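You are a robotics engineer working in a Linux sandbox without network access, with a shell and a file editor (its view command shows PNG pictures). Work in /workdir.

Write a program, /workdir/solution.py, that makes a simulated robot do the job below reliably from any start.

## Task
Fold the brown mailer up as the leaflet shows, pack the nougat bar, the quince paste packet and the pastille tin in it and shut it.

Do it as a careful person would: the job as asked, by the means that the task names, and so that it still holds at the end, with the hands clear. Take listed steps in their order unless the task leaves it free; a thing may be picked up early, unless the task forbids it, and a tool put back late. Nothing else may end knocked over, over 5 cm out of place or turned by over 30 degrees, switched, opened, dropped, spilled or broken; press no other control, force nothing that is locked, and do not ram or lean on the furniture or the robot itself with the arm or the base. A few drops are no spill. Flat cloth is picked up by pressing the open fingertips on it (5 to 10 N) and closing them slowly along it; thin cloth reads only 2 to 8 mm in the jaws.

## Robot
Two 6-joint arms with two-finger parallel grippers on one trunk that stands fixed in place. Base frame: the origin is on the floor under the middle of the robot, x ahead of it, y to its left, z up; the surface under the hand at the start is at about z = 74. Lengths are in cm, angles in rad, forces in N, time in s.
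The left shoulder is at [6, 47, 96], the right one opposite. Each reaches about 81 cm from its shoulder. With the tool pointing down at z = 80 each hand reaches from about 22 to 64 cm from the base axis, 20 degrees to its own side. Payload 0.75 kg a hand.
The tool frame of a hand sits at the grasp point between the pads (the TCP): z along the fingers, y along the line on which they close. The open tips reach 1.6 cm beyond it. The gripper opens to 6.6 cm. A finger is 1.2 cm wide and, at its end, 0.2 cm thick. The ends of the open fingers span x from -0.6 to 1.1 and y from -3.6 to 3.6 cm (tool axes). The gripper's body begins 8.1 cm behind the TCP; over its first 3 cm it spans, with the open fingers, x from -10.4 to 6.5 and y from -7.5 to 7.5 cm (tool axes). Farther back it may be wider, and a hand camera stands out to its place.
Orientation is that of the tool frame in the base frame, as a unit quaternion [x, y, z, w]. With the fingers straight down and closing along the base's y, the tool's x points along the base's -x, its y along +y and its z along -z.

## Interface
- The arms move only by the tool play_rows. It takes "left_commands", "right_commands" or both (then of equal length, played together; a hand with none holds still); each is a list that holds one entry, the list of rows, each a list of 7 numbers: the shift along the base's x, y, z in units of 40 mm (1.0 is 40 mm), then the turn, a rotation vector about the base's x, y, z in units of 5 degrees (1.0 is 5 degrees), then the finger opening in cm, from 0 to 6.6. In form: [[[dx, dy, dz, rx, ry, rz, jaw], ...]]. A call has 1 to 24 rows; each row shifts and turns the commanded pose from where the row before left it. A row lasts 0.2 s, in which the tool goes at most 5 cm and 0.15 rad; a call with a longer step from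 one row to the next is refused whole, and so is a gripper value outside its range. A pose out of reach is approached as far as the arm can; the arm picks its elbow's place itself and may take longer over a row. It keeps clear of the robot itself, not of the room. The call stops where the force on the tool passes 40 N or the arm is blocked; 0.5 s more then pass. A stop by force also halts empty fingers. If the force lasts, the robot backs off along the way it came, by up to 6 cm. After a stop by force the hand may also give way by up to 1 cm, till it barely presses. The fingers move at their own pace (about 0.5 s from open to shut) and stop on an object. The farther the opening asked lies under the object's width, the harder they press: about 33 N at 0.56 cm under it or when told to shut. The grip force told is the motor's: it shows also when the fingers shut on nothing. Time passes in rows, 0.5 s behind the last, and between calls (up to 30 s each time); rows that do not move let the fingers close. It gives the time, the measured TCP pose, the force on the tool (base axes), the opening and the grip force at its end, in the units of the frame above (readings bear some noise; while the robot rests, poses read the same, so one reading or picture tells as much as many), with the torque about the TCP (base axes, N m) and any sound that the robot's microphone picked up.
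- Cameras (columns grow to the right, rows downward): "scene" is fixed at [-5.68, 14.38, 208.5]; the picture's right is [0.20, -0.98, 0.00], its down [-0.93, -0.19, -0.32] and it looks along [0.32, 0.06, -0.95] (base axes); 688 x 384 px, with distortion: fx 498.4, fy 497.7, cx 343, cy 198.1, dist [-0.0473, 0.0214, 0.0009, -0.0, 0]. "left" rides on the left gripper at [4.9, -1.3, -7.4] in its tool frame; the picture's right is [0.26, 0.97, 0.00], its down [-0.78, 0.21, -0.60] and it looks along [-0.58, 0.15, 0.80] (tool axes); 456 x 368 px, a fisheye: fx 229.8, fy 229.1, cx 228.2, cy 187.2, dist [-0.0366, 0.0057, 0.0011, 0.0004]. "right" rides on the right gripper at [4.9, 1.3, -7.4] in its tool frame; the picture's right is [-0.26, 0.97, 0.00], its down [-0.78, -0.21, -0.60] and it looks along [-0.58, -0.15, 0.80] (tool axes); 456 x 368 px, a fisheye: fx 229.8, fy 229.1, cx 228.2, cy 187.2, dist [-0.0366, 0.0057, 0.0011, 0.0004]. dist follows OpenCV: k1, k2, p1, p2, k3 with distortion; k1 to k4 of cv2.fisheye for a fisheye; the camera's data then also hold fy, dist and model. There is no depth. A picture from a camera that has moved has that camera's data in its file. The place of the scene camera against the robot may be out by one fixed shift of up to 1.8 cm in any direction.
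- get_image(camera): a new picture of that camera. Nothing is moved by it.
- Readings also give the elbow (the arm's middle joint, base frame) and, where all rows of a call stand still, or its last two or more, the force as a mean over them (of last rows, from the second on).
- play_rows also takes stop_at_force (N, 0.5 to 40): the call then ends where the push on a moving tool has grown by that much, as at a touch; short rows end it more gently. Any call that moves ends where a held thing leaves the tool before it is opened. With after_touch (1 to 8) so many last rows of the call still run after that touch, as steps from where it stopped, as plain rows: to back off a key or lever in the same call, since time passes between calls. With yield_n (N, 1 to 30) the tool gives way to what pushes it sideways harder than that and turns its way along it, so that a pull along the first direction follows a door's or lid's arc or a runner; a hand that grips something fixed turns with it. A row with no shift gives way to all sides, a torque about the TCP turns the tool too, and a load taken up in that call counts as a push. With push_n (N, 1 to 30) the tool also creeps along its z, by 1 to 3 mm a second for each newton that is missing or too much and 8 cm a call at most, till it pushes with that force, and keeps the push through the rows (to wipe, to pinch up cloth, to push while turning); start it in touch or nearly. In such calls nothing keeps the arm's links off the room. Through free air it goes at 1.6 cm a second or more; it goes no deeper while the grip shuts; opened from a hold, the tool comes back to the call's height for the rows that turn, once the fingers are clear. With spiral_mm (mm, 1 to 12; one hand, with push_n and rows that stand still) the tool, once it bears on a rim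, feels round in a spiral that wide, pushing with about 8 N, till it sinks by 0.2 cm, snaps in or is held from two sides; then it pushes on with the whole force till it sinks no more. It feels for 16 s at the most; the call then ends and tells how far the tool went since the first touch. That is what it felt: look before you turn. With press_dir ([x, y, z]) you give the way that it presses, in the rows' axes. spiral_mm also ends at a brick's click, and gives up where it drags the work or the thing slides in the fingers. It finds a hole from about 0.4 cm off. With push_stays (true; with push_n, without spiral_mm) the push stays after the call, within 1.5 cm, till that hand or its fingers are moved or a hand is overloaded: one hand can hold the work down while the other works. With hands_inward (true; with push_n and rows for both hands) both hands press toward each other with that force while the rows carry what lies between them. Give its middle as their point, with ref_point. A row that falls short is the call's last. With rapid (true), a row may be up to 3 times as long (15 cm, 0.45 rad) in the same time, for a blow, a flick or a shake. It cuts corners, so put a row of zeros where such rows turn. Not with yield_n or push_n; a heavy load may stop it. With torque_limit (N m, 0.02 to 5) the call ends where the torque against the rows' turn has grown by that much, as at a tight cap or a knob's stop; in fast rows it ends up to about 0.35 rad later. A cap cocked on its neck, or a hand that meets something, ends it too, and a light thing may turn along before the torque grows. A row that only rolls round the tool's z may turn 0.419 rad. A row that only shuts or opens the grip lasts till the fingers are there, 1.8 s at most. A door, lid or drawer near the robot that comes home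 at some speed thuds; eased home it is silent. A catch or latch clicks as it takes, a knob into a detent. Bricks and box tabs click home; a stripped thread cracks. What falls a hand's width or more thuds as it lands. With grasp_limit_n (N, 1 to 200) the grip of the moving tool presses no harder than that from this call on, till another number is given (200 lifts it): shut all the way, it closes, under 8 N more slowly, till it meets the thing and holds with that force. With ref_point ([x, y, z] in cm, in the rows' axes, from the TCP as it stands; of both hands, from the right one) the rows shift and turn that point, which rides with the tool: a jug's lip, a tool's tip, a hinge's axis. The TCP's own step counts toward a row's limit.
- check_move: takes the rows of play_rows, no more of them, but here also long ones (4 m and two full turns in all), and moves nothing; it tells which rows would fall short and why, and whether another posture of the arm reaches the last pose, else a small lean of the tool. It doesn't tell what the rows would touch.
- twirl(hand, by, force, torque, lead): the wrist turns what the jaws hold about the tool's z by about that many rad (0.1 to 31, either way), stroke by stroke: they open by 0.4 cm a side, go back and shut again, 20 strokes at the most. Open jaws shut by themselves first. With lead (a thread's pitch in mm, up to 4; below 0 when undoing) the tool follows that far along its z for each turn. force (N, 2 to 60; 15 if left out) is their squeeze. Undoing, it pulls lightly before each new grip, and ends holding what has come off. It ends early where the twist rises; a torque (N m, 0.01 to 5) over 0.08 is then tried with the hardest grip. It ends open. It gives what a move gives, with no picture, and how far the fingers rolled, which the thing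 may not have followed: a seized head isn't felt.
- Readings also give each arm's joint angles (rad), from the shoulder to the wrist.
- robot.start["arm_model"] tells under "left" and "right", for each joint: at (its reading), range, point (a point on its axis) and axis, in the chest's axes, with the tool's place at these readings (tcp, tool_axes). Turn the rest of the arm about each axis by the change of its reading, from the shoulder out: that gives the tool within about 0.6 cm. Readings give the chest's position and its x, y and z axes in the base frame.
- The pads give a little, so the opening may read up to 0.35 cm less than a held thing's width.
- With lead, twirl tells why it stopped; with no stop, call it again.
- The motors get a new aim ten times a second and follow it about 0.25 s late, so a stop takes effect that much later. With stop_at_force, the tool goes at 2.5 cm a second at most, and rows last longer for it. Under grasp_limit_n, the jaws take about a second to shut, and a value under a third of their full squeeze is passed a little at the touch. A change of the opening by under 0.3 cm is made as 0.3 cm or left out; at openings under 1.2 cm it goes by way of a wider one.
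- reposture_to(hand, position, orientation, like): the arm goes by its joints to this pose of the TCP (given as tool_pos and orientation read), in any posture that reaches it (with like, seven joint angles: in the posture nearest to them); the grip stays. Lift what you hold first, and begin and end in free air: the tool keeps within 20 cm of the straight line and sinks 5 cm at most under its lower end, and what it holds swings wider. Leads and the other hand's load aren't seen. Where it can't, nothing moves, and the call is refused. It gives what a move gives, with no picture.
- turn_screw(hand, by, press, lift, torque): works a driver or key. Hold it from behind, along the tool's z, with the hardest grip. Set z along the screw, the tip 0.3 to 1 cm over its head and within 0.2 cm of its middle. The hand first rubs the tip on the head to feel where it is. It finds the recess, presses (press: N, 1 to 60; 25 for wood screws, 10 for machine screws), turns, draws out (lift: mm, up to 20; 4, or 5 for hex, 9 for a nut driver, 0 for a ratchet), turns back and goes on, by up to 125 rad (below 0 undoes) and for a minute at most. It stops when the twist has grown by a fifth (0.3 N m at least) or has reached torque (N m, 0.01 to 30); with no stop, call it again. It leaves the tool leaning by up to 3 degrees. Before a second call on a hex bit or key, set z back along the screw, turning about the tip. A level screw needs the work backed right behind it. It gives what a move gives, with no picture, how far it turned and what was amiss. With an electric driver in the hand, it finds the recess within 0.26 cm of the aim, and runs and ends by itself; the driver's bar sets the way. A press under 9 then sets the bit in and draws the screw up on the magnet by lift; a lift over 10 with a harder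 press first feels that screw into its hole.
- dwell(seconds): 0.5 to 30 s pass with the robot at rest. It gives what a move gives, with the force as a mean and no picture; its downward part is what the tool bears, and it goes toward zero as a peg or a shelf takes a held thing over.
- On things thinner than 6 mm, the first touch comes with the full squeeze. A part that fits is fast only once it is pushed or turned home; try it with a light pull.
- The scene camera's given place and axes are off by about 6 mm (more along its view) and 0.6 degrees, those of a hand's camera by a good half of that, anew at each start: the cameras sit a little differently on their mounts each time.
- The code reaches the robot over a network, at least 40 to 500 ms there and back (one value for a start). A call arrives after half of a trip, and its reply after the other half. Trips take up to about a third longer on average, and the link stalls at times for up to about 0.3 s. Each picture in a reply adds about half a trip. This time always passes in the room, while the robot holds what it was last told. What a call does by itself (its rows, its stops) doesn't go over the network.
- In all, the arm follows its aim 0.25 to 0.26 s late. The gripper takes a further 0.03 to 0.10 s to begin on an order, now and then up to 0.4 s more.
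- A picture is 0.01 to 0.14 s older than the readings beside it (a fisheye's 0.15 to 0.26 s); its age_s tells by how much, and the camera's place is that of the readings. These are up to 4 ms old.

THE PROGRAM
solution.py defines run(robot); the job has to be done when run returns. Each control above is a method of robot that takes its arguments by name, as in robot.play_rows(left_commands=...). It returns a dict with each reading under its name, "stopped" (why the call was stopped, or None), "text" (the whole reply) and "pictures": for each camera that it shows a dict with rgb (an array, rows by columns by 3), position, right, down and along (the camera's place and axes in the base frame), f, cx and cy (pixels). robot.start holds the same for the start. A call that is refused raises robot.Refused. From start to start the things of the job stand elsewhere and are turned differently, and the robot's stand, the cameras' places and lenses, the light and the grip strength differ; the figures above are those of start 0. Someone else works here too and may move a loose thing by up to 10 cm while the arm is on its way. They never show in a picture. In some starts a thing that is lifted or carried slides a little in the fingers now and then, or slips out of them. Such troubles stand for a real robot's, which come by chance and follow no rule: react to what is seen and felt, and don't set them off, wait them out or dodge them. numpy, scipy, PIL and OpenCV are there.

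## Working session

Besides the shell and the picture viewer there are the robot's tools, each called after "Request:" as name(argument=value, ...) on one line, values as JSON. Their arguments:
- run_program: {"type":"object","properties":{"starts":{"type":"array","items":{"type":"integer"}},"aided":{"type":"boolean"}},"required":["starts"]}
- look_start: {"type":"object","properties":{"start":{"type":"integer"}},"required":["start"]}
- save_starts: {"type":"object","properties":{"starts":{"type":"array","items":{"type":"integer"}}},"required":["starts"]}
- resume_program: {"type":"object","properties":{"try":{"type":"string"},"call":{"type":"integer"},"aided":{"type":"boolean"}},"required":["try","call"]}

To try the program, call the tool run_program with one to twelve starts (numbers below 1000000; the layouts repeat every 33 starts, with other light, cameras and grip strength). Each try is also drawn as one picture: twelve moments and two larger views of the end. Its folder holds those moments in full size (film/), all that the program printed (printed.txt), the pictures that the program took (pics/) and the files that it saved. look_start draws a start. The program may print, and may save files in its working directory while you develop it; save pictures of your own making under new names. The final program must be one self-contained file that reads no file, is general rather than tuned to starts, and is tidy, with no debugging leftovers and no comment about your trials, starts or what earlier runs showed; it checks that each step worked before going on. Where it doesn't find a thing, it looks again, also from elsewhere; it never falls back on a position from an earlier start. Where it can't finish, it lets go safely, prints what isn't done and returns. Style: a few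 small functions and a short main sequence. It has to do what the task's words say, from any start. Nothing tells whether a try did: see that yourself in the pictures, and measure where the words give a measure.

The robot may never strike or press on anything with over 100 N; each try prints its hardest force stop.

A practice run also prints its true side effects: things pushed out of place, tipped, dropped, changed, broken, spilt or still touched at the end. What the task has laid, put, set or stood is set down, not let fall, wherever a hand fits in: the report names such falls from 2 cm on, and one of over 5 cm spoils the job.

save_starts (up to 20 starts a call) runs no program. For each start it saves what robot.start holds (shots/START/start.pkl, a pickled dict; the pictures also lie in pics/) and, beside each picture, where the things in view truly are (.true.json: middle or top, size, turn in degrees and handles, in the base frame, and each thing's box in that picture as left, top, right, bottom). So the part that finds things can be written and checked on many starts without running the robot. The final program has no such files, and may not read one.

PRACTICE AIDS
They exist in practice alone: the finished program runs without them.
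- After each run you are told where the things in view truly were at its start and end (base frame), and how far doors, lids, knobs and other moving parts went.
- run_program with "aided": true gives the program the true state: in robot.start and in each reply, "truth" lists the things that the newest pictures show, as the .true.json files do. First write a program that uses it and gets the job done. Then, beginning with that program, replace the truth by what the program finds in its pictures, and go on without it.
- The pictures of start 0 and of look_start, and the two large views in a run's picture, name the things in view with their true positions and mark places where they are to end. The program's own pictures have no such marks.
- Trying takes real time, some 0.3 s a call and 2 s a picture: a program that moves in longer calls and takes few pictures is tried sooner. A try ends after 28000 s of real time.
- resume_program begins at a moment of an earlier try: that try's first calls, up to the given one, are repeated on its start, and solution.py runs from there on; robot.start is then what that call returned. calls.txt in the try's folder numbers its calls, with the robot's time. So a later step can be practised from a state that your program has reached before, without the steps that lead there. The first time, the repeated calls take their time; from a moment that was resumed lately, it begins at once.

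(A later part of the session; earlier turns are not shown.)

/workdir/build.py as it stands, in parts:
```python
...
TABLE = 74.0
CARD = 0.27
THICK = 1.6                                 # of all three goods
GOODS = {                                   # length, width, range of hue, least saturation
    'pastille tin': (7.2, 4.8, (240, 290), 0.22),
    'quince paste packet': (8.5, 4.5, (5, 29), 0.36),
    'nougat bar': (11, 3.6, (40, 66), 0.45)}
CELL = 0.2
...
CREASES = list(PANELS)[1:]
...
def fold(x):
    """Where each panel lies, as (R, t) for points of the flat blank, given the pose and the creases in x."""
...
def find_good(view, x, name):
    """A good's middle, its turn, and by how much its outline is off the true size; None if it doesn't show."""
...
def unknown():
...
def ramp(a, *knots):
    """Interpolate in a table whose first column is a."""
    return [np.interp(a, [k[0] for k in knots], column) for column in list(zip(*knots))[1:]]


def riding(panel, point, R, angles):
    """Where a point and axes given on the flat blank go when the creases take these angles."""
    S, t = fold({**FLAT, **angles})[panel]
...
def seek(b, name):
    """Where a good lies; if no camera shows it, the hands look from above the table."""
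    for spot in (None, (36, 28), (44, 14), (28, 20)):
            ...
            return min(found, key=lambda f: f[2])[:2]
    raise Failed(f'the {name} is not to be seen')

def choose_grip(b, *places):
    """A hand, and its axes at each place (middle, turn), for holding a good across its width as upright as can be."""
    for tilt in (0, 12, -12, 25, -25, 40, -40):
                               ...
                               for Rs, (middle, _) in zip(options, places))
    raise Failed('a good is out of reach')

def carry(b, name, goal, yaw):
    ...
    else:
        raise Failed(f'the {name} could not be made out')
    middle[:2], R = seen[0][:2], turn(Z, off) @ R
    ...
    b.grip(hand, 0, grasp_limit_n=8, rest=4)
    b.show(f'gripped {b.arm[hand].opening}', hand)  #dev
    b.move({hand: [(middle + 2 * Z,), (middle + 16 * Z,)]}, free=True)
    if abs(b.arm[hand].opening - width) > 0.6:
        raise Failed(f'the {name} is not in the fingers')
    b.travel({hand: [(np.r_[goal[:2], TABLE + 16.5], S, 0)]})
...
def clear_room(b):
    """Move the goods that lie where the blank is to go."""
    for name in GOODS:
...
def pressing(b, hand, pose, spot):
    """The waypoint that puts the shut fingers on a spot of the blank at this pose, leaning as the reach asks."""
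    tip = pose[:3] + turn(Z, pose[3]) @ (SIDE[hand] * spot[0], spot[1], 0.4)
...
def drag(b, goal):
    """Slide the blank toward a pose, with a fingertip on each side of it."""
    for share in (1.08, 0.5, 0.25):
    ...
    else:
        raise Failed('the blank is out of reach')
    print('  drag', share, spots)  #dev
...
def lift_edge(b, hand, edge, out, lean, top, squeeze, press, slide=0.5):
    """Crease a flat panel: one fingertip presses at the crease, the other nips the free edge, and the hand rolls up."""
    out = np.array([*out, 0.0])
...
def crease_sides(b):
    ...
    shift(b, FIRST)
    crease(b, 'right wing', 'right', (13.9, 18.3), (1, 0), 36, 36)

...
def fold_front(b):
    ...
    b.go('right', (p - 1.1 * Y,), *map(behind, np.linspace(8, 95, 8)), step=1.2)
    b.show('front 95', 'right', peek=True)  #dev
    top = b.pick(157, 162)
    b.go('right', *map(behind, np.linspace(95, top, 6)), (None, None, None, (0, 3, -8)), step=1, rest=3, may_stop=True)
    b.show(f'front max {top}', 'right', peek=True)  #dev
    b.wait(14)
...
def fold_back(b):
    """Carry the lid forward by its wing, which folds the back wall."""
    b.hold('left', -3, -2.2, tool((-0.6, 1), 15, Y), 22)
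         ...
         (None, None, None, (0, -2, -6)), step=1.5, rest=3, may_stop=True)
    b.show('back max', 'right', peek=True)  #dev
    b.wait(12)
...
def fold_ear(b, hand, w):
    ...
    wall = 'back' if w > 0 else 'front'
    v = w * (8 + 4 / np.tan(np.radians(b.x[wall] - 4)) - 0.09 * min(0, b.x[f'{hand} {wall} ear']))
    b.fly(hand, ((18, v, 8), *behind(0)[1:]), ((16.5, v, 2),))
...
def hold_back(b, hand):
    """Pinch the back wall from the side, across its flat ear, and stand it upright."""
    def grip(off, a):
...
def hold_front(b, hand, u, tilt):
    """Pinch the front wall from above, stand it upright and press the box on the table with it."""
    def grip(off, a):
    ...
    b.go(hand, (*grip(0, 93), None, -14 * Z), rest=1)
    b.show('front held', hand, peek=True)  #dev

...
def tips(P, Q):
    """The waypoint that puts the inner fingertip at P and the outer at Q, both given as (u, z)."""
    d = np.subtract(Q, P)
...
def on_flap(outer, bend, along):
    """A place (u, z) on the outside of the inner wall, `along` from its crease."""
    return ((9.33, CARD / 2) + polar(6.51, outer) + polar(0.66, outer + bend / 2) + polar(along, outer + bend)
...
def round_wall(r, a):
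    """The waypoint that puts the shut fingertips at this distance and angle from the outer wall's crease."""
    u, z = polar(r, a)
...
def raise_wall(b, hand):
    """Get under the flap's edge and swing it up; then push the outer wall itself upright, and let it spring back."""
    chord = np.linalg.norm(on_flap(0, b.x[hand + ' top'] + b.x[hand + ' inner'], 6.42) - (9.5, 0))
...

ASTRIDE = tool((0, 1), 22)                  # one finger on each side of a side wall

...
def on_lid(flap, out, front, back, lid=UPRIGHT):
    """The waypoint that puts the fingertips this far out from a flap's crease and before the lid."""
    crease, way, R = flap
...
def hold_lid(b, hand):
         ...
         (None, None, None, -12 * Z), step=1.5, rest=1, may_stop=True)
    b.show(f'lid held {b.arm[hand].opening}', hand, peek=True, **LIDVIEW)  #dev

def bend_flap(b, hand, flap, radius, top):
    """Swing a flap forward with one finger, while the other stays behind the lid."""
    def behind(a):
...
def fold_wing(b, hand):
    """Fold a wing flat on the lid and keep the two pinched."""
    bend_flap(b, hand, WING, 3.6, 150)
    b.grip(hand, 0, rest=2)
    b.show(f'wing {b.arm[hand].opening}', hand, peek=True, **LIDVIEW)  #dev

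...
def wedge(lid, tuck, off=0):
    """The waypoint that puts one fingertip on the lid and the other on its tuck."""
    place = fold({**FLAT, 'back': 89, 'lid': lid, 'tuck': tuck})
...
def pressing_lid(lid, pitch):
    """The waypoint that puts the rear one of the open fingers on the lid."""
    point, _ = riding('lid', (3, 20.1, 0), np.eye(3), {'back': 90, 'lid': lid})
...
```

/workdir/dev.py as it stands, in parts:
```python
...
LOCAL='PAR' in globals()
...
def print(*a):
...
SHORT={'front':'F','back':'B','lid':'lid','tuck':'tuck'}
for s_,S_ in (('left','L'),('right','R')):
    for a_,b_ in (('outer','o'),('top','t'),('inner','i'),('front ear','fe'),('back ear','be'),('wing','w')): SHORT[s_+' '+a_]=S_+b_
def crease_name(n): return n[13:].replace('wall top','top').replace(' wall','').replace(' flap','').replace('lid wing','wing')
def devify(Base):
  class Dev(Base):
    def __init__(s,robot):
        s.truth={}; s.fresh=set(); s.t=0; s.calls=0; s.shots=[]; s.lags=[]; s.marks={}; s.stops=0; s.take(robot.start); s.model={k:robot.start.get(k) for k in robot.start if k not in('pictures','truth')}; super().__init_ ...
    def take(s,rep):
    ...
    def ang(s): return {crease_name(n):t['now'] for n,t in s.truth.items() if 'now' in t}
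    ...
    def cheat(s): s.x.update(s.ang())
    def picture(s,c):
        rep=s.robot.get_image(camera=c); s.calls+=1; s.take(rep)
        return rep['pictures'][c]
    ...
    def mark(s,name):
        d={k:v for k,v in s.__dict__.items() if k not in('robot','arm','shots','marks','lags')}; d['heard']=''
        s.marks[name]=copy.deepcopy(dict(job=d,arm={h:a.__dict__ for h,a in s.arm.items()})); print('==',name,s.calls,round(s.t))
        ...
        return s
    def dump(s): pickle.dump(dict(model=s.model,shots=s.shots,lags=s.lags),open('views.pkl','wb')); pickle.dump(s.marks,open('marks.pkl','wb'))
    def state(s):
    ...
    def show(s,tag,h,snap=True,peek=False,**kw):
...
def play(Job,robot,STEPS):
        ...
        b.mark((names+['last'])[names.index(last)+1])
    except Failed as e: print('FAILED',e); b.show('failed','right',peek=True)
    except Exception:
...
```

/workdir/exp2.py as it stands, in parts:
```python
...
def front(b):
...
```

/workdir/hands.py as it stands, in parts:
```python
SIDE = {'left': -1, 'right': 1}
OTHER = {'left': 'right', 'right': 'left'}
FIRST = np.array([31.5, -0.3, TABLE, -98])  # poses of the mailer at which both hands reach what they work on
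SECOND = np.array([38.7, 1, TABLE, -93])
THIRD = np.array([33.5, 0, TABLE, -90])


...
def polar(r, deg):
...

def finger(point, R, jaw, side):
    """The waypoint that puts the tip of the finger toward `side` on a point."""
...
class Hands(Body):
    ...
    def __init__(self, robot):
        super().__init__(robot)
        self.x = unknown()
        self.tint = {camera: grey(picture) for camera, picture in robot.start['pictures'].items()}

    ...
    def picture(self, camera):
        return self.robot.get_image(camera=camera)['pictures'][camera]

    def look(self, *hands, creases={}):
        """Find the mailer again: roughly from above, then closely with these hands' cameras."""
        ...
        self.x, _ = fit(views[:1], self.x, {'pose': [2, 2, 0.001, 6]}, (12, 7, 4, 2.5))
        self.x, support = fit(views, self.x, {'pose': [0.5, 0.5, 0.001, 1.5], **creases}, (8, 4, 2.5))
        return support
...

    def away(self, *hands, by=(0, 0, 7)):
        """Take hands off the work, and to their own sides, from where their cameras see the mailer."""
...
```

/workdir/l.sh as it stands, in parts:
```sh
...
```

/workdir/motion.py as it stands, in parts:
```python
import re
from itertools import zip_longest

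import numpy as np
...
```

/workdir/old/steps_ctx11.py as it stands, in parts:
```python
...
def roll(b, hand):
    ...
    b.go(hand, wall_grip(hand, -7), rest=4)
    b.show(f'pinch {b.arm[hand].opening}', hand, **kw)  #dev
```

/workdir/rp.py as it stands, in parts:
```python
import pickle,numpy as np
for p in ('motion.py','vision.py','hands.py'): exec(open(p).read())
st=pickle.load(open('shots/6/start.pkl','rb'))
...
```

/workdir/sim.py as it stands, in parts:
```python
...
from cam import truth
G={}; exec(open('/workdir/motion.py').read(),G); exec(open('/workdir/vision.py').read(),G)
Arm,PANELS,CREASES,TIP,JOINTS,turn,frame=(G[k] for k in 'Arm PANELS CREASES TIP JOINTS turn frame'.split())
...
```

```bash
cd /workdir; cat > steps.py <<'E'
FLAT = {**dict.fromkeys(CREASES, 0.0), 'pose': np.zeros(4)}


def ramp(a, *knots):
    """Interpolate in a table whose first column is a."""
    return [np.interp(a, [k[0] for k in knots], column) for column in list(zip(*knots))[1:]]


def riding(panel, point, R, angles):
    """Where a point and axes given on the flat blank go when the creases take these angles."""
    S, t = fold({**FLAT, **angles})[panel]
    return S @ point + t, S @ R


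def achieve(b, what, step, hand, least={}, now={}, tries=3):
    """Repeat a step till it ends well and the creases are seen beyond `least`; `now` is where it should leave them."""
    for b.again in range(tries):
        print('--', what, b.again, round(b.t))  #dev
        try:
            step(b, hand)
            fault = None
        except Failed as why:
            fault = why
            b.show('fault', hand, peek=True)  #dev
            b.back_off()
        free = [h for h in HANDS if not b.holds(h)]
        b.away(*free)
        b.look(*free, now=now)
        b.show('out', hand)  #dev
        if not fault and all(b.x[name] > angle for name, angle in least.items()):
            return
        print(f'{what}: {fault or "not far enough"}')
    raise Failed(f'could not {what}')


def seek(b, name):
    """Where a good lies; if no camera shows it, the hands look from above the table."""
    for spot in (None, (36, 28), (44, 14), (28, 20)):
        if spot:
            b.travel({h: [(np.array([spot[0], -SIDE[h] * spot[1], TABLE + 24]), tool((0, SIDE[h]), 15, -X), 6.6)] for h in HANDS})
        found = [f for camera in ('scene', *HANDS) if (f := find_good(b.view(camera), b.x, name))]
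        if found:
            return min(found, key=lambda f: f[2])[:2]
    raise Failed(f'the {name} is not to be seen')


def choose_grip(b, *places):
    """A hand, and its axes at each place (middle, turn), for holding a good across its width as upright as can be."""
    for tilt in (0, 12, -12, 25, -25, 40, -40):
        for hand in sorted(HANDS, key=lambda h: SIDE[h] * places[0][0][1]):
            options = [[R for R in (turn(Z, yaw + flip) @ tool((1, 0), tilt, X) for flip in (0, 180))
                        if all(b.arm[hand].fits(middle + z * Z, R) for z in (0, 15 - middle[2] + TABLE))]
                       for middle, yaw in places]
            if all(options):
                return hand, *(min(Rs, key=lambda R: np.abs((middle + BULK @ R.T)[:, 0] - 38).max())
                               for Rs, (middle, _) in zip(options, places))
    raise Failed('a good is out of reach')


def pick_up(b, name, middle, turned, goal, yaw):
    """Close in on a good and grip it; gives the hand, and its axes for the goal."""
    for leeway in (1, 1, 1.5, 2.5):
        middle = np.r_[middle[:2], TABLE + 0.45]
        hand, R, S = choose_grip(b, (middle, turned), (goal, yaw))
        b.aside(OTHER[hand])
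        b.travel({hand: [(middle + 14.5 * Z, R, 6.6), (middle + 8 * Z,)]})
        seen = find_good(b.view(hand), b.x, name)
        print('  good', name, hand, middle[:2], round(turned), seen and (seen[0][:2], round(seen[1]), round(float(seen[2]), 1)), b.truth.get(name, {}).get('centre'), b.truth.get(name, {}).get('yaw'))  #dev
        if seen and seen[2] < leeway and apart(seen[0], middle) < 3 and abs(off := (seen[1] - turned + 90) % 180 - 90) < 12:
            middle[:2] = seen[0][:2]
            b.move({hand: [(middle + 4 * Z, turn(Z, off) @ R), (middle,)]}, step=1.5, rest=1, stop_at_force=25)
            b.grip(hand, 0, grasp_limit_n=7, rest=4)
            b.show(f'gripped {b.arm[hand].opening}', hand)  #dev
            b.move({hand: [(middle + 2 * Z,), (middle + 9.5 * Z,)]}, free=True)
            return hand, S
        b.move({hand: [(middle + 14.5 * Z,)]}, free=True)
        middle, turned = seen[:2] if seen else seek(b, name)
    raise Failed(f'the {name} could not be made out')


def carry(b, name, goal, yaw):
    """Take a good to a goal, coming in low from the side, and fetch it again if it gets lost on the way."""
    goal = goal + 0.55 * Z
    for _ in range(6):
        middle, turned = seek(b, name)
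        if apart(middle, goal) < 5:
            return
        try:
            hand, S = pick_up(b, name, middle, turned, goal, yaw)
            arm, above = b.arm[hand], np.r_[goal[:2], TABLE + 10]
            if arm.opening > 1:
                b.travel({hand: [(np.r_[goal[0], -SIDE[hand] * max(21, abs(goal[1])), above[2]], S, 0)]})
            if arm.opening > 1:
                b.move({hand: [(above,)]}, rest=1, free=True)
            if held := arm.opening > 1:
                b.move({hand: [(goal + 2.5 * Z,), (goal,)]}, step=1.5, rest=1, may_stop=True)
            b.grip(hand, GOODS[name][1] + 0.9, grasp_limit_n=200, rest=1)
            b.show(f'set {held} {b.truth.get(name, {}).get("centre")} {goal}', hand)  #dev
            b.move({hand: [(np.r_[arm.aim[0][:2], TABLE + 15],)]}, free=True)
            if held:
                return
            print(f'the {name} is not in the fingers')
        except Failed as why:
            print(why)
            b.back_off()
    raise Failed(f'could not carry the {name}')


def clear_room(b):
    """Move the goods that lie where the blank is to go."""
    for name in GOODS:
        middle, _ = seek(b, name)
        if -29 < middle[1] < 29:
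            carry(b, name, np.array([48.5, -23, TABLE]), 0)


def pressing(b, hand, pose, spot):
    """The waypoint that puts the shut fingers on a spot of the blank at this pose, leaning as the reach asks."""
    tip = pose[:3] + turn(Z, pose[3]) @ (SIDE[hand] * spot[0], spot[1], 0.4)
    out = (tip - b.arm[hand].points[0])[:2]
    return tip, tool(out, *ramp(np.linalg.norm(out), (28, -20), (44, 0), (56, 20), (68, 45)), -X), 0


def drag(b, goal):
    """Slide the blank toward a pose, with a fingertip on each side of it."""
    for share in (1.08, 0.5, 0.25):
        poses = np.linspace(b.x['pose'], b.x['pose'] + share * (goal - b.x['pose']), 6)
        spots = {h: next((s for s in ((14, 0), (12, 9), (11, 18.5), (19, 0), (12, -9))
                          if all(b.arm[h].fits(*pressing(b, h, p, s)[:2]) for p in poses[[0, -1]])), None) for h in HANDS}
        if all(spots.values()):
            break
    else:
        raise Failed('the blank is out of reach')
    print('  drag', share, spots, b.x['pose'])  #dev
    paths = {h: [pressing(b, h, p, spots[h]) for p in poses] for h in HANDS}
    b.travel({h: [(p[0][0] + 8 * Z, p[0][1], 0), (p[0][0] + 2 * Z,)] for h, p in paths.items()})
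    b.move({h: [(p[0][0] + 0.6 * Z,), p[0], (*p[0], -6 * Z), *((*w, 3.5 * unit(p[-1][0] - p[0][0]) - 6 * Z) for w in p)]
            for h, p in paths.items()}, step=1.5, rest=1, may_stop=True)
    tips = {h: b.arm[h].pose()[0] for h in HANDS}
    b.x['pose'] = min(poses, key=lambda p: sum(apart(pressing(b, h, p, spots[h])[0], tips[h]) for h in HANDS))
    b.move({h: [(p, None, None, 0 * Z), (p + 2 * Z,), (p + 10 * Z, None, 6.6)] for h, p in tips.items()}, free=True, may_stop=True)
    b.look(*HANDS)


def shift(b, goal):
    """Bring the blank to a pose."""
    for _ in range(6):
        if np.all(np.abs(b.x['pose'] - goal) < (0.8, 1.2, 1, 2.5)):
            return
        drag(b, goal)
    if np.any(np.abs(b.x['pose'] - goal) > (2, 3, 1, 6)):
        raise Failed('the blank does not slide into place')


def lay_out(b, _):
    """Make room, and bring the blank to where both hands reach it."""
    b.calibrate()
    clear_room(b)
    b.away(*HANDS)
    b.look(*HANDS)
    shift(b, FIRST)
    b.calibrate()


def lift_edge(b, hand, edge, out, lean, top, squeeze, press, slide=0.5):
    """Crease a flat panel: one fingertip presses at the crease, the other nips the free edge, and the hand rolls up."""
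    out = np.array([*out, 0.0])
    edge, axis = np.array([*edge, 0.55 * np.sin(np.radians(lean))]), np.cross(out, Z)
    along = axis * np.sign(axis @ (-1, 1, 0))
    R = tool(along[:2], lean, -along)

    def outer(d, z, a):
        return finger(edge + d * out + z * Z, turn(axis, a) @ R, 6.6, out)

    b.away(OTHER[hand])
    b.fly(hand, outer(1, 6, -5), outer(0.7, 1.5, -5))
    b.look(hand)
    b.go(hand, outer(0.7, 0.8, -6), outer(0.7, 0, -6), (None, None, None, -2 * Z), outer(-slide, 0, -5), step=0.5, grasp_limit_n=squeeze)
    edge += out * min(0, (b.at(hand) - outer(0, 0, -5)[0]) @ out)
    b.go(hand, (*outer(-0.3, 0, -3), -9 * Z), (None, None, 6.2), angle=0.03, rest=2)
    b.log('shut', hand, edge, out)  #dev
    push = -np.clip(9 + press - b.arm[hand].force[2], 4, 24) * Z
    b.go(hand, (None, None, None, push), *[(*finger(edge - 6.6 * out + CARD * Z, turn(axis, a) @ R, 6.3, -out)[:2], 4)
                                           for a in (0, 1.5, 3, 6, top)], angle=0.05, may_stop=True)
    b.log(f'top {squeeze} {press}', hand, edge, out, True)  #dev
    b.grip(hand, 6.6, grasp_limit_n=200)
    p = b.at(hand)
    b.go(hand, (None, None, None, 0 * Z), (p + 0.5 * out + Z,), (p + 2 * out + 5 * Z,), free=True)


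def crease_flap(b, hand):
    shift(b, FIRST)
    lift_edge(b, hand, (22.92, 0), (1, 0), 8, 44, *((5, 20), (6, 21), (4, 18))[b.again % 3])


def crease_wing(b, hand):
    shift(b, FIRST)
    lift_edge(b, hand, (13.9, 18.3), (1, 0), 36, 36, *((4, 18), (6, 21), (5, 18))[b.again % 3])


def crease_front(b, hand):
    shift(b, SECOND)
    lift_edge(b, hand, (6, -12.1), (0, -1), 30, 42, *((12, 26), (14, 26), (12, 23), (16, 28))[b.again % 4], 0.8)


def fold_front(b, hand):
    """Get a finger under the front wall and fold it far over, so that it springs back to upright."""
    def behind(a):
        r, low, tilt, jaw = ramp(a, (8, 6.1, 0.3, 8, 6.6), (20, 6.1, 1.2, 8, 6.6), (45, 6.2, 1.3, 8, 6.6), (70, 5.6, 0.3, 10, 5),
                                 (110, 5, 0, 15, 3), (150, 5.3, 0, 15, 2.2))
        p = polar(r, a) + polar(CARD / 2, a - 90) - (0, low)
        return finger((3.5, -5.65 - p[0], p[1] + CARD / 2), turn(Y, 27) @ tool((0, 1), tilt, X), jaw, -Y)

    if b.x['front'] < 9:
        achieve(b, 'crease the front wall', crease_front, hand, {'front': 9}, {'front': 16}, 7)
    b.hold(OTHER[hand], -0.3, 2.6, tool((-1, 0), 38), 20)
    start = 8 if b.x['front'] < 45 else b.x['front'] - 20
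    p, R, jaw = behind(start)
    b.fly(hand, (p + (0, -1.1, 7), R, jaw), (p + (0, -1.1, 1.5),))
    b.go(hand, (p - 1.1 * Y,), *map(behind, np.linspace(start, 95, 8)), step=1.2)
    b.show('front 95', hand, peek=True)  #dev
    top = b.pick(157, 162)
    b.go(hand, *map(behind, np.linspace(95, top, 6)), (None, None, None, (0, 3, -8)), step=1, rest=3, may_stop=True)
    b.show(f'front max {top}', hand, peek=True)  #dev
    b.wait(14)
    b.go(hand, (None, None, None, 0 * Z), *map(behind, (130, 105, 80)), step=2)
    b.away(*HANDS)


GRIP = np.array([10.2, 16.3, CARD / 2]), turn(Z, 10) @ tool((-1, 0), 90)    # on the wing


def carried(back, lid, wing):
    return riding('right wing', *GRIP, {'back': back, 'lid': lid, 'right wing': wing})


def take_wing(b, hand):
    """Pinch a wing, which stands a little off the table or, after a try that fell short, in the air."""
    p, R = carried(0, 0, 40)

    def under(u, z):
        return finger((u, p[1] + (u - p[0]) * R[1, 2] / R[0, 2], z), R, 6.6, X)

    if b.x['back'] < 12:
        b.fly(hand, under(15.4, 4), under(14.9, 1.6))
        b.go(hand, under(14.6, 0.5), under(13.2, 0.5), under(p[0] + 0.6, 0.9), step=0.9)
        b.go(hand, (p, R, 0), step=0.7, rest=2)
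    else:
        p, R = carried(b.x['back'], b.x['lid'], max(25, b.x[hand + ' wing']))
        b.fly(hand, (p - 7 * R[:, 2], R, 6))
        b.go(hand, (p,), step=1.5)
        b.grip(hand, 0, rest=2)
    b.show(f'pinch {b.arm[hand].opening}', hand)  #dev
    b.check_pinch(hand, 'wing')


def fold_back(b, hand):
    """Carry the lid forward by its wing, which folds the back wall far over."""
    if b.x['back'] < 12 and b.x[hand + ' wing'] < 7:
        achieve(b, 'crease a wing', crease_wing, hand, {hand + ' wing': 8}, {hand + ' wing': 15}, 6)
        shift(b, SECOND)
    b.hold(OTHER[hand], -3, -2.2, tool((-0.6, 1), 15, Y), 22)
    b.look(hand)
    take_wing(b, hand)
    knots = (0, 0, 40), (50, 0, 28), (68, 0, 20), (88, -8, -15), (107, -36, 3), (136, -82, 10)
    b.go(hand, *[carried(a, *ramp(a, *knots)) for a in np.linspace(max(0, b.x['back']), 136, 15)],
         (None, None, None, (0, -2, -6)), step=1.5, rest=3, may_stop=True)
    b.show('back max', hand, peek=True)  #dev
    b.wait(12)
    b.go(hand, (*carried(120, -72, 10), None, 0 * Z), carried(104, -58, 10), carried(88, -42, 10), step=2)
    b.let_go(hand, 4.5)
    b.away(*HANDS)


ASTRIDE = tool((0, 1), 22)                  # one finger on each side of a side wall


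def steady(b, hand):
    """Keep the box on the table with this hand: by its side wall once that is finished, else by the bottom."""
    if b.holds(hand):
        return
    if hand in b.latched:
        b.fly(hand, ((9, -3.5, 10.5), ASTRIDE, 4), ((9, -2.3, 7.5),))
        b.go(hand, ((9, -0.5, 3),), step=1.5)
        b.grip(hand, 0, rest=1)
        b.check_pinch(hand, 'side wall')
        b.go(hand, (None, None, None, -17 * Z), rest=1, may_stop=True)
    else:
        b.hold(hand, 3.6, -2.2, tool((-1, 0), 28, X))
    b.show(f'steady {b.arm[hand].opening}', hand)  #dev
    b.look(OTHER[hand])


def fold_ears(b, hand):
    """Sweep the ears of one side inward with the shut fingers; w is 1 at the back and -1 at the front."""
    def behind(a):
        r, z = ramp(a, (30, 3.6, 1.6), (80, 3.6, 2.2), (160, 3.1, 1.3))
        p = polar(r, a) + polar(0.7 if a < 60 else 0.35, a - 90)
        return (9 + p[0], w * (5.65 - p[1]), z), tool((-1, 0.2 + 0.2 * w), 45, (0, -1, 0.3 + 0.3 * w)), 0

    steady(b, OTHER[hand])
    for w, wall in ((1, 'back'), (-1, 'front')):
        ear = b.x[f'{hand} {wall} ear']
        if ear < 78:
            v = w * (8 + 4 / np.tan(np.radians(b.x[wall] - 4)) - 0.09 * min(0, ear))
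            b.fly(hand, ((18, v, 8), *behind(0)[1:]), ((16.5, v, 2),))
            b.go(hand, ((12.6, v, 1.6),), *map(behind, np.linspace(0, 170, 15)), step=1.5, rest=1, may_stop=True)
            b.show('ear', hand, peek=True, at=(5, 0, 3), zoom=1.4)  #dev
            b.go(hand, behind(145), behind(120), behind(90), ((14, w * 2.5, 2.5),), ((19, w * 2.5, 6),), free=True)


def on_flap(outer, bend, along):
    """A place (u, z) on the outside of the inner wall, `along` from its crease."""
    return ((9.33, CARD / 2) + polar(6.51, outer) + polar(0.66, outer + bend / 2) + polar(along, outer + bend)
            + polar(CARD / 2, outer + bend - 90))


def round_wall(r, a):
    """The waypoint that puts the shut fingertips at this distance and angle from the outer wall's crease."""
    u, z = polar(r, a)
    return (9.5 + u, 0, z + CARD / 2), tool((-1, 0), 48), 0


def raise_wall(b, hand):
    """Get under the flap's edge and swing it up; then push the outer wall itself upright, and let it spring back."""
    steady(b, OTHER[hand])
    chord = np.linalg.norm(on_flap(0, b.x[hand + ' top'] + b.x[hand + ' inner'], 6.42) - (9.5, 0))
    arc = [round_wall(chord - d, a) for d, a in ((0.6, 2.5), (1.2, 10), (1.6, 22), (2, 36), (2.3, 50), (2.4, 65), (2.4, 80))]
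    b.fly(hand, round_wall(18, 40))
    b.fly(hand, round_wall(17, 15), round_wall(16, 7))
    b.go(hand, round_wall(14.5, 2.3), *arc, step=1)
    b.show('swung', hand, peek=True)  #dev
    b.go(hand, round_wall(11, 60), round_wall(11.5, 30), round_wall(9, 11), round_wall(7, 12))
    b.go(hand, *[round_wall(5.5, a) for a in (17, 30, 45, 60, 75, 88, 97)], step=1.1, may_stop=True)
    b.show('pushed', hand, peek=True)  #dev
    b.go(hand, round_wall(5.6, 80), round_wall(5.6, 55), round_wall(12, 35), free=True)


def hold_front(b, hand):
    """Pinch the front wall from above, stand it upright and press the box on the table with it."""
    def grip(off, a):
        R = turn(X, 90) @ tool((-1, 0), 12, X)
        return riding('front', (2, -9.4, CARD / 2) - off * R[:, 2], R, {'front': a})

    a = (b.x['front'] + 90) / 2
    b.fly(hand, (*grip(10, a), 4.5), grip(5, a))
    b.go(hand, grip(0, a), step=1.5)
    b.grip(hand, 0, rest=2)
    b.check_pinch(hand, 'front wall')
    b.go(hand, (*grip(0, 93), None, -14 * Z), rest=1)
    b.show('front held', hand, peek=True)  #dev


def hold_back(b, hand):
    """Pinch the back wall from the side, across its flat ear, and stand it upright."""
    def grip(off, a):
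        R = turn(X, -90) @ tool((-1, 0), 54, X)
        return riding('back', (7.6, 8.5, CARD / 2) - off * R[:, 2] * (1.2, 0.7, 0), R, {'back': a})

    a = b.x['back']
    p, R = grip(8, a)
    b.fly(hand, (p + (2, 0, 4), R, 5), (p,))
    b.go(hand, grip(0, a), step=1.5)
    b.grip(hand, 0, rest=2)
    b.check_pinch(hand, 'back wall')
    b.go(hand, (None, None, None, -5 * Z), (*grip(0, (a + 90) / 2), None, -9 * Z), grip(0, 91), angle=0.07, rest=2)
    b.show('upright', hand, peek=True, eye=(-18, -40, 30), at=(-9, 0, 6))  #dev


def square_up(b, hand):
    """Have this hand hold the back wall upright; the other keeps the box in place meanwhile."""
    b.away(*HANDS)
    b.look(*HANDS)
    hold_front(b, OTHER[hand])
    b.look(hand, now={'front': 90})
    hold_back(b, hand)
    b.let_go(OTHER[hand])
    b.away(OTHER[hand])
    b.look(OTHER[hand], now={'front': 86, 'back': 91})


def tips(P, Q):
    """The waypoint that puts the inner fingertip at P and the outer at Q, both given as (u, z)."""
    d = np.subtract(Q, P)
    tilt = np.degrees(np.arctan2(-d[1], d[0]))
    v, lean = ramp(tilt, (5, -0.5, 22), (28, 0, 0))
    return (P[0] + d[0] / 2, v, P[1] + d[1] / 2), turn(Y, tilt) @ tool((0, 1), lean), np.hypot(*d)


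def roll(b, hand):
    """Carry the flap up, over and down with one finger while the other backs the outer wall; work the tabs to their slots."""
    path = [*(round_wall(5.7, a) for a in (55, 70, 86)), tips((10, 7.6), (10.6, 5.8))]
    for bend, along, z in ((45, 3, 5.8), (70, 3, 5.2), (95, 3, 4.7), (120, 3.5, 4), (148, 4.6, 2.9)):
        path.append(tips(on_flap(88, bend, along), polar(z, 88) + (9.5, CARD / 2)))
    b.fly(hand, round_wall(18, 40))
    b.fly(hand, round_wall(18, 22), round_wall(15, 9))
    b.go(hand, round_wall(9, 11), round_wall(7, 12), round_wall(5.6, 20), round_wall(5.6, 35), step=1.5)
    b.go(hand, *path, step=0.7, may_stop=True)
    b.state_of('rolled', hand, True)  #dev
    b.wait(b.pick(0.5, 6, 6, 0.5))
    b.go(hand, ((9, -0.5, 3.1), turn(Y, -3) @ ASTRIDE, 1.2), step=0.4, angle=0.03, may_stop=True)
    b.state_of('near', hand)  #dev
    b.grip(hand, 0, grasp_limit_n=8, rest=1)
    b.go(hand, ((9, -0.5, 2.4), None, None, -13 * Z), step=0.4, may_stop=True)
    b.state_of('wiped', hand)  #dev
    b.go(hand, ((9.5, -0.5, 2.2), turn(Y, -15) @ ASTRIDE), angle=0.04, rest=4, grasp_limit_n=200, may_stop=True)
    b.state_of('turned', hand)  #dev
    b.let_go(hand, 3.2)
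    b.state_of('off', hand, True)  #dev


def press_wall(b, hand, u, v, force):
    """Lay the shut fingers across the top of a side wall, with their tips at u and v, and press."""
    b.fly(hand, ((u + 1, v, 11), tool((-1, 0), 48), 0), ((u, v, 8.2),))
    b.go(hand, ((u, v, 6.3), None, None, -force * Z), step=0.7, rest=2, may_stop=True)
    b.state_of('pressed', hand)  #dev


def latch(b, hand):
    """Roll a side wall over its ears, and press till the tabs are heard to click."""
    if not b.again:
        b.heard = ''
    if b.latched:
        steady(b, OTHER[hand])
    else:
        square_up(b, OTHER[hand])
    for _ in range(3):
        roll(b, hand)
        press_wall(b, hand, 7.2, 0, 14)
        b.go(hand, (None, None, None, 0 * Z), ((9, 0, 11),), free=True)
        if 'click' in b.heard:
            b.latched.append(hand)
            b.x.update({'front': 89, 'back': 89, **{f'{hand} {n}': 90 for n in ('front ear', 'back ear', 'outer', 'top', 'inner')}})
            return
    raise Failed('the tabs do not click')


def fold_side(b, hand):
    ears = {f'{hand} {wall} ear': 85 for wall in ('front', 'back')}
    achieve(b, f'fold the {hand} ears', fold_ears, hand, dict.fromkeys(ears, 74), ears, 4)
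    achieve(b, f'raise the {hand} wall', raise_wall, hand, {hand + ' outer': 38}, {hand + ' outer': 53, hand + ' inner': 25}, 4)
    achieve(b, f'latch the {hand} wall', latch, hand)
    if len(b.latched) == 1:
        b.let_go(OTHER[hand])
        b.away(*HANDS)
        b.look(*HANDS)


def draw_near(b, hand):
    """Slide the finished tray to where the hands reach round its lid."""
    steady(b, hand)
    b.go(hand, (None, None, None, 0 * Z))
    b.x['pose'] = THIRD
    b.go(hand, ((9, -0.5, 3), ASTRIDE), step=1.5, rest=1)
    b.let_go(hand)


def pack(b):
    for layer, name in enumerate(('nougat bar', 'quince paste packet', 'pastille tin')):
        b.look()
        carry(b, name, b.x['pose'][:3] + b.axes('right') @ (0, 0.2, CARD + layer * THICK), b.x['pose'][3])
    b.away(*HANDS)
    b.look(*HANDS, now={'lid': -44})
    b.show('packed', 'left')  #dev


WING = np.array([8.25, 20.1, CARD / 2]), X, frame(turn(Z, 20) @ -X, -Z)     # of each of the lid's flaps: a point of
TUCK = np.array([3, 23.1, CARD / 2]), Y, frame(turn(Z, -45) @ -Y, Z)        # its crease, the way out, the tool's axes
UPRIGHT = -11                               # the lid's angle while its flaps are folded


def on_lid(flap, out, front, back, lid=UPRIGHT):
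    """The waypoint that puts the fingertips this far out from a flap's crease and before the lid."""
    crease, way, R = flap
    return *riding('lid', crease + out * way + (front + back) / 2 * Z, R, {'back': 90, 'lid': lid}), front - back


def hold_lid(b, hand):
    """Pinch the lid across its wing, and stand it up."""
    lid = b.x['lid']
    b.fly(hand, on_lid(WING, 9, 3.3, -3.3, lid))
    b.go(hand, on_lid(WING, -2, 3.3, -3.3, lid), step=2)
    b.grip(hand, 0, rest=1)
    b.check_pinch(hand, 'lid')
    b.go(hand, (None, None, None, -3 * Z), *(on_lid(WING, -2, 0, 0, a) for a in np.linspace(lid, UPRIGHT, 4)),
         (None, None, None, -12 * Z), step=1.5, rest=1, may_stop=True)
    b.show(f'lid held {b.arm[hand].opening}', hand, peek=True, **LIDVIEW)  #dev


def bend_flap(b, hand, flap, radius, top):
    """Swing a flap forward with one finger, while the other stays behind the lid."""
    def behind(a):
        return on_lid(flap, *(polar(radius, a) + polar(CARD / 2, a - 90)), -0.6)

    b.fly(hand, on_lid(flap, 10, -2, -2))
    b.go(hand, on_lid(flap, radius, -2, -2), *map(behind, np.linspace(0, top, 10)), step=1.3, may_stop=True)


def fold_wing(b, hand):
    """Fold a wing flat on the lid and keep the two pinched."""
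    bend_flap(b, hand, WING, 3.6, 150)
    b.grip(hand, 0, rest=2)
    b.show(f'wing {b.arm[hand].opening}', hand, peek=True, **LIDVIEW)  #dev
    b.check_pinch(hand, 'folded wing', 0.33)


def fold_flaps(b, hand):
    """Crease both wings and the tuck, and then the lid itself, so that it stands forward."""
    other = OTHER[hand]
    hold_lid(b, hand)
    fold_wing(b, other)
    b.go(other, (None, None, None, -12 * Z), may_stop=True)
    b.let_go(hand, 5)
    b.go(hand, on_lid(WING, 10, 2.5, -2.5), free=True)
    fold_wing(b, hand)
    b.wait(12)
    b.let_go(hand, 6)
    bend_flap(b, hand, TUCK, 4.4, 110)
    b.show('tuck', hand, peek=True, **LIDVIEW)  #dev
    b.go(hand, on_lid(TUCK, 3, 3, -0.6), on_lid(TUCK, 8, 3, -0.6), free=True)
    b.away(hand)
    b.go(other, (None, None, None, -3 * Z), *(on_lid(WING, -2, 0, 0, a) for a in np.linspace(UPRIGHT, 52, 6)), may_stop=True)
    b.wait(5)
    b.show('forward', other, peek=True, **LIDVIEW)  #dev
    b.go(other, on_lid(WING, -2, 0, 0, 35), on_lid(WING, -2, 0, 0, 18))
    b.let_go(other, 6)


def wedge(lid, tuck, off=0):
    """The waypoint that puts one fingertip on the lid and the other on its tuck."""
    place = fold({**FLAT, 'back': 89, 'lid': lid, 'tuck': tuck})
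    P, Q = (place[n][0] @ (3, v, 0) + place[n][1] for n, v in (('lid', 20.1), ('tuck', 26.4)))
    R = turn(Q - P, *ramp(lid, (5, -55), (55, -10))) @ frame(np.cross(X, Q - P), Q - P)
    return (P + Q) / 2 - off * R[:, 2], R, np.linalg.norm(Q - P)


def pressing_lid(lid, pitch):
    """The waypoint that puts the rear one of the open fingers on the lid."""
    point, _ = riding('lid', (3, 20.1, 0), np.eye(3), {'back': 90, 'lid': lid})
    return finger(point, turn(X, pitch) @ tool((-1, 0), 10, X), 6, Y)


def tuck_in(b, hand):
    """Lower the lid with its tuck bent far enough to pass inside the front wall, and press it home."""
    lid, tuck, bent = b.x['lid'], b.x['tuck'], 122 + 5 * b.again
    press_wall(b, OTHER[hand], 7.7, -2.5, 15)
    if b.at(OTHER[hand])[2] < 5.8:
        raise Failed('the finger missed the side wall')
    b.look(hand)
    b.fly(hand, wedge(lid, tuck, 6))
    b.go(hand, wedge(lid, tuck, 1), *(wedge(a, tuck) for a in np.linspace(lid, max(lid, 44), 7)),
         *(wedge(max(lid, 45), a) for a in np.linspace(tuck, bent, 4)), step=1.2, may_stop=True)
    b.show('wedged', hand, peek=True, **LIDVIEW)  #dev
    b.go(hand, wedge(57, bent), wedge(66, bent), step=1, may_stop=True)
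    b.show('lid 66', hand, peek=True, **LIDVIEW)  #dev
    b.go(OTHER[hand], (None, None, None, 0 * Z), ((13, -2.5, 10),), free=True)
    b.go(hand, pressing_lid(68, 25), pressing_lid(80, 18), pressing_lid(91, 10), (None, None, None, -7 * Z), step=1, may_stop=True)
    b.show('home', hand, peek=True, **LIDVIEW)  #dev
    b.wait(12)
    b.away(*HANDS)
LIDVIEW = dict(eye=(30, -30, 32), at=(0, 2, 10), zoom=1.1)  #dev
E
python - <<'E'
s=open('hands.py').read()
s=s.replace('''def finger(point''','''def apart(p, q):
    return np.hypot(p[0] - q[0], p[1] - q[1])


def finger(point''')
s=s.replace('''        self.x = unknown()
''','''        self.x, self.latched, self.again = unknown(), [], 0
''')
s=s.replace('''        return self.robot.get_image(camera=camera)['pictures'][camera]
''','''        reply = self.robot.get_image(camera=camera)
        self.heard += reply['text']
        return reply['pictures'][camera]
''')
s=s.replace("def look(self, *hands, creases={}):","def look(self, *hands, now={}):").replace(", **creases}","}")
i=s.index("    def away(")
s=s[:i]+'''    def holds(self, hand):
        return self.arm[hand].aim[3].any()

    def check_pinch(self, hand, what, least=0.1):
        if not least < self.arm[hand].opening < 1.6:
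            raise Failed(f'the {hand} hand has not got the {what}')

    def let_go(self, hand, jaw=4):
        """Open a pinch and draw the fingers off along themselves."""
        self.go(hand, (None, None, None, 0 * Z), may_stop=True)
        self.grip(hand, jaw, grasp_limit_n=200, rest=1)
        tip, R = self.arm[hand].aim[:2]
        self.move({hand: [(tip - 8 * R[:, 2],)]}, free=True)

    def back_off(self):
        """Free both hands from whatever they were at."""
        for hand, arm in self.arm.items():
            with suppress(Failed):
                if arm.opening < 6 or self.at(hand)[2] < 12:
                    self.let_go(hand, min(6.6, arm.opening + 2.5 * (arm.opening > 0.1)))

    def away(self, *hands):
        """Lift hands off the work, and take them to their own sides, from where their cameras see the mailer."""
        lifts = {}
        for hand in hands:
            u, v, z = self.aim(hand)
            if z < 13 or self.holds(hand):
                lifts[hand] = self.placed(hand, [(None, None, None, 0 * Z), ((u + 0.3, v, z + 1.5),), ((u + 2, v, max(z + 2, 14)),)])
        with suppress(Failed):
            if lifts:
                self.move(lifts, free=True)
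        paths = {h: self.placed(h, [(WATCH, tool((-1, 0), 22), 6.6)]) for h in hands if np.linalg.norm(self.aim(h) - WATCH) > 2}
        if paths:
            self.travel(paths)

    def aside(self, hand):
        """Take a hand high up to its own side, where it is in nobody's way."""
        self.travel({hand: [(np.array([34, -SIDE[hand] * 36, TABLE + 24]), tool((0, SIDE[hand]), 8, X), 6.6)]})
'''
s=s.replace('''THIRD = np.array([33.5, 0, TABLE, -90])
''','''THIRD = np.array([33.5, -0.5, TABLE, -90])
WATCH = np.array([18.5, -1, 15])            # where a hand waits, in the mailer's frame
''')
open('hands.py','w').write(s)
s=open('motion.py').read()
s=s.replace("import re\n","import re\nfrom contextlib import suppress\n")
open('motion.py','w').write(s)
E
cat > exp.py <<'E'
class Job(devify(Hands)):
    bias=np.zeros(4); seed=0; said={}
    def look(s,*cams,now={}):
        k=len(s.shots); prior=dict(s.x)
        if not LOCAL: s.picture('scene')
        s.cheat(); n=super().look(*cams); d=s.x['pose']-s.pose()-s.bias; print('  look',n,d[[0,1,3]])
        if not LOCAL: s.looks.append(dict(shots=list(range(k,len(s.shots))),prior=prior,now=now,bias=s.bias,t=s.t,pose=s.pose(),ang=s.ang()))
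        if np.abs(d[:2]).max()>.6 or abs(d[3])>2.5: s.x['pose']=s.pose()+s.bias; print('  LOST',d)
    def calibrate(b):
        super().calibrate(); b.bias = b.x['pose'] - b.pose(); b.seed = b.seed or int(abs(b.bias[3]) * 1e4); print('calib', b.bias, np.degrees(b.x['left joints']), np.degrees(b.x['right joints']))
    def state_of(s,tag,h,peek=False):
        s.said={k:v for k,v in s.said.items() if h+' wall top' not in k and h+' inner' not in k}; s.show(f'{tag} {s.arm[h].opening} z{s.at(h)[2]:.1f}',h,peek,peek)
    def order(s,*V): i=PAR.get('var',0) if LOCAL else s.seed; return [V[(i+j)%len(V)] for j in range(len(V))]
    def pick(s,*V): return s.order(*V)[0]
    def log(s,tag,hand,edge,out,snap=False):
        a=s.arm[hand]; R=s.axes(hand).T@a.pose()[1]; y=R[:,1]*np.sign(R[:,1]@out); o=s.at(hand)+y*a.opening/2-edge
        print('  ',tag,'jaw',a.opening,'out %.2f z %.2f'%(o@out,o[2]),'F',(a.force@s.axes(hand)).round(),s.state())
        if snap and LOCAL: s.robot.snap(tag)
def sides(b):
    for hand in HANDS:
        achieve(b, f'crease the {hand} flap', crease_flap, hand, {hand + ' inner': 10}, {hand + ' inner': 19}, 6)
    achieve(b, 'crease a wing', crease_wing, 'right', {'right wing': 8}, {'right wing': 15}, 6)
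STEPS=[('place',lambda b:achieve(b, 'lay the blank out', lay_out, 'right')),('sides',sides),
 ('front',lambda b:achieve(b, 'fold the front wall', fold_front, 'right', {'front': 80}, {'front': 87, 'left front ear': -14, 'right front ear': -14})),
 ('back',lambda b:achieve(b, 'fold the back wall', fold_back, 'right', {'back': 62}, {'back': 72, 'lid': -44, 'right wing': 5})),
 ('right',lambda b:fold_side(b,'right')),('left',lambda b:fold_side(b,'left')),('near',lambda b:achieve(b, 'draw the tray near', draw_near, 'right')),('pack',pack),
 ('flaps',lambda b:achieve(b, 'fold the flaps of the lid', fold_flaps, 'left', {'tuck': 35}, {'lid': 12, 'tuck': 55, 'left wing': 103, 'right wing': 103})),
 ('shut',lambda b:achieve(b, 'shut the lid', tuck_in, 'left', {'lid': 82}, {'lid': 90, 'tuck': 88}, 4))]
def run(robot): play(Job,robot,STEPS)
E
python - <<'E'
s=open('dev.py').read()
s=s.replace("s.shots=[]; s.lags=[]","s.shots=[]; s.looks=[]; s.lags=[]").replace("'shots','marks','lags')","'shots','marks','lags','looks')").replace("lags=s.lags)","lags=s.lags,looks=s.looks)")
s=s.replace("rep=s.robot.get_image(camera=c); s.calls+=1; s.take(rep)","rep=s.robot.get_image(camera=c); s.calls+=1; s.take(rep); s.heard+=rep['text']")
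s=s.replace("    except Failed as e: print('FAILED',e); b.show('failed','right',peek=True)","        print('DONE',{SHORT[k]:v for k,v in b.ang().items()})\n    except Failed as e: print('FAILED',e); b.show('failed','right',peek=True); b.back_off()")
open('dev.py','w').write(s)
E
N=170 ./l.sh 26 - ck=t
```

```text
== place 0 0
-- lay the blank out 0 0
calib [ 0.18 -0.03  0.   -0.09] [-0.82 -0.34  0.05  0.9   2.16 -0.39] [-0.15  0.11  0.23  0.52  0.17  0.55]
  good quince paste packet right [ 24.52 -23.33] 166 (array([ 24.54, -23.24]), 166, 0.3) [24.2, -23.4, 74.8] -13.999963059681619
   !! call 23: near right eye / platform 2
gripped 4.5 r  
set True [48.7, -22.9, 74.8] [ 48.5  -23.    74.55] r  
  drag 1.08 {'left': (14, 0), 'right': (14, 0)} [  35.58    8.76   74.   -106.09]
calib [ 0.12 -0.01  0.   -0.09] [-0.82 -0.26 -0.03  0.86  2.21 -0.28] [-0.12  0.18  0.16  0.49  0.19  0.62]
out r  
== sides 60 88
-- crease the left flap 0 88
   shut jaw 6.24 out 0.01 z -0.05 F [14. -7. 17.]  
   top 5 20 jaw 6.14 out -2.03 z 4.60 F [ 17. -10.  19.]  Li=45
out l  Li=16
-- crease the right flap 0 108
   shut jaw 6.23 out -0.03 z -0.01 F [15. -4. 19.]  
   top 5 20 jaw 6.08 out -2.06 z 4.62 F [17. -5. 17.]  Ri=44
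out r  Ri=15
-- crease a wing 0 128
   shut jaw 6.25 out 0.00 z -0.04 F [18. -9. 17.]  
   top 4 18 jaw 5.87 out -1.57 z 3.67 F [ 27. -11.  16.]  Rw=41
out r  Rw=11
== front 99 150
-- fold the front wall 0 150
-- crease the front wall 0 150
  drag 1.08 {'left': (14, 0), 'right': (14, 0)} [ 31.37  -0.37  74.   -97.21]
   shut jaw 6.23 out 0.01 z -0.03 F [ 11. -12.  19.]  
   top 12 26 jaw 5.76 out -1.98 z 4.38 F [ 14. -17.  25.]  F=42
out r  F=10
front 95 r  F=93
   !! call 125: near left rail / right d405 2
front max 157 r e [-0.1 -0.5  0.7] F [ 14. -20.  26.]  F=149 Rfe=-14 Lfe=-14
out r  F=89 Rfe=-5 Lfe=-5
== back 132 230
-- fold the back wall 0 230
pinch 0.23 r  F=79 Rw=36
back max r  B=140 lid=-86 Rw=8
out r  B=77 lid=-46
== right 153 283
-- fold the right ears 0 283
steady 0.0 l F [ 5. -3. 27.]  
ear r  B=71 Rbe=169
ear r  Rfe=165 Rbe=93
out r  Rfe=91
-- raise the right wall 0 316
swung r  Ro=55 Rt=17 Ri=41
pushed r F [15. -9.  9.]  Ro=95 Rt=6 Ri=23 Rfe=113 Rbe=104
out r  Ro=47 Rfe=91 Rbe=93
-- latch the right wall 0 339
front held r F [ 19. -13.  16.]  F=91
   !! call 188: left rail touches left wing
   !! call 189: left d405 touches left wing
upright l F [-5. 17. -4.] box[-0.1  0.4  0.9] B=90 Lbe=-3 Lw=20
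rolled 3.36 z3.5 r e [-0.3  0.2  0.4] F [14. -5.  7.] box[ 0.4 -0.3  1.8] lid=-43 Ro=89 Rt=94 Ri=50 Lw=17
near 1.31 z3.4 r F [13. -5.  6.] box[ 0.4 -0.3  1.7] Rt=90 Ri=85 Rbe=89
TEXT [' a click']
wiped 0.92 z2.7 r F [ 1.  1. 21.] box[ 0.4 -0.3  1.7] Rt=87 Ri=94
turned 1.49 z2.4 r e [-0.4  0.1  0.2] F [21. -8. 19.] box[ 0.4 -0.3  1.6] Rt=86 Ri=95
off 3.2 z9.4 r box[ 0.5 -0.4  1.8] lid=-49 Rt=86 Ri=92
pressed 0 z6.5 r F [ 9. -7. 26.] box[ 0.5 -0.4  1.7] Rt=88 Ri=90
out r  
== left 227 431
-- fold the left ears 0 431
steady 0.81 r F [-1. -1. 21.]  B=83 Ri=94 Lbe=2 Lw=11
ear l box[0.1 0.5 0.6] F=87 Lbe=168
ear l e [0.  0.4 0.2] F [-3. 14. -8.] box[ 0.7  0.8 -2. ] Lfe=142 Lbe=94
out l  Lfe=77
-- raise the left wall 0 463
swung l  Lo=53 Lt=17 Li=41 Lfe=83
pushed l box[0.2 0.5 0.5] Lo=90 Lt=6 Li=23 Lfe=89
out l  Lo=44 Lfe=80
-- latch the left wall 0 484
rolled 3.38 z3.5 l e [-0.2  0.2  0.4]  F=85 Lo=89 Lt=90 Li=53 Lfe=89 Lbe=90
near 1.3 z3.4 l  Lt=90 Li=84
TEXT [' a click']
wiped 0.9 z2.7 l F [ 0.  1. 21.]  Lt=87 Li=93
turned 1.42 z2.5 l e [-0.4  0.2  0.3] F [ 18. -12.  19.]  Lt=86 Li=95
off 3.2 z9.4 l  Lt=85 Li=92
pressed 0 z6.4 l F [ 6. -9. 24.]  Lt=87 Li=91
out l  
== near 273 523
-- draw the tray near 0 523
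out r  lid=-53 Rt=85
== pack 283 535
  good nougat bar left [24.79 37.08] 156 (array([24.76, 36.93]), 156, 0.3) [24.3, 36.8, 74.8] -24.000025142953092
   !! call 288: near left eye / platform 2
gripped 3.6 l F [ 3.  2. 15.]  
set True [34.0, -0.9, 75.1] [34.07 -0.65 74.82] l  
  good quince paste packet right [ 49.  -22.8] 180 (array([ 49. , -22.8]), 180, 0.1) [48.7, -22.9, 74.8] -179.81460476597465
gripped 4.5 r  
set True [34.0, -0.5, 76.7] [34.09 -0.67 76.42] r  
  good pastille tin left [45.45 44.92] 7 (array([45.13, 45.12]), 6, 0.3) [45.0, 44.9, 74.8] -173.99999778288077
gripped 4.8 l  
set True [34.0, -0.6, 78.3] [34.08 -0.65 78.02] l  Lw=8
packed l  
== flaps 339 649
-- fold the flaps of the lid 0 649
lid held 0.23 l e [ 0.  -0.  -0.6]  B=91 lid=-13 Lw=4
wing 0.36 r box[ 0.6 -0.6  3.3] Rw=178
wing 0.34 l box[ 1.2 -0.1 -0.9] lid=-11 Lw=178
tuck l e [-0.   0.3  0.7] box[ 1.3  0.5 -2.4] lid=-14 tuck=108 Lw=106
forward r e [ 0.2 -0.2 -0.7] box[1.1 1.  2.7]t3 lid=49 tuck=59
out l  B=87 lid=20 Rw=107
== shut 374 742
-- shut the lid 0 742
pressed 0 z6.6 r F [ 8. -8. 30.]  Rt=87 Ri=90
wedged l  B=83 lid=55 tuck=110
lid 66 l  lid=74 tuck=106
   !! call 376: near left rail / platform 0
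home l box[-0.5  0.3  3. ] B=86 lid=96 tuck=83
out l  
== last 389 781
DONE {'F': 83.1472788176517, 'B': 85.46596472500924, 'lid': 95.91867015947007, 'tuck': 82.81754653437217, 'Ro': 89.23930965508526, 'Lo': 89.2522192304
time 781.1
real 204 calls 382 hardest 36
```

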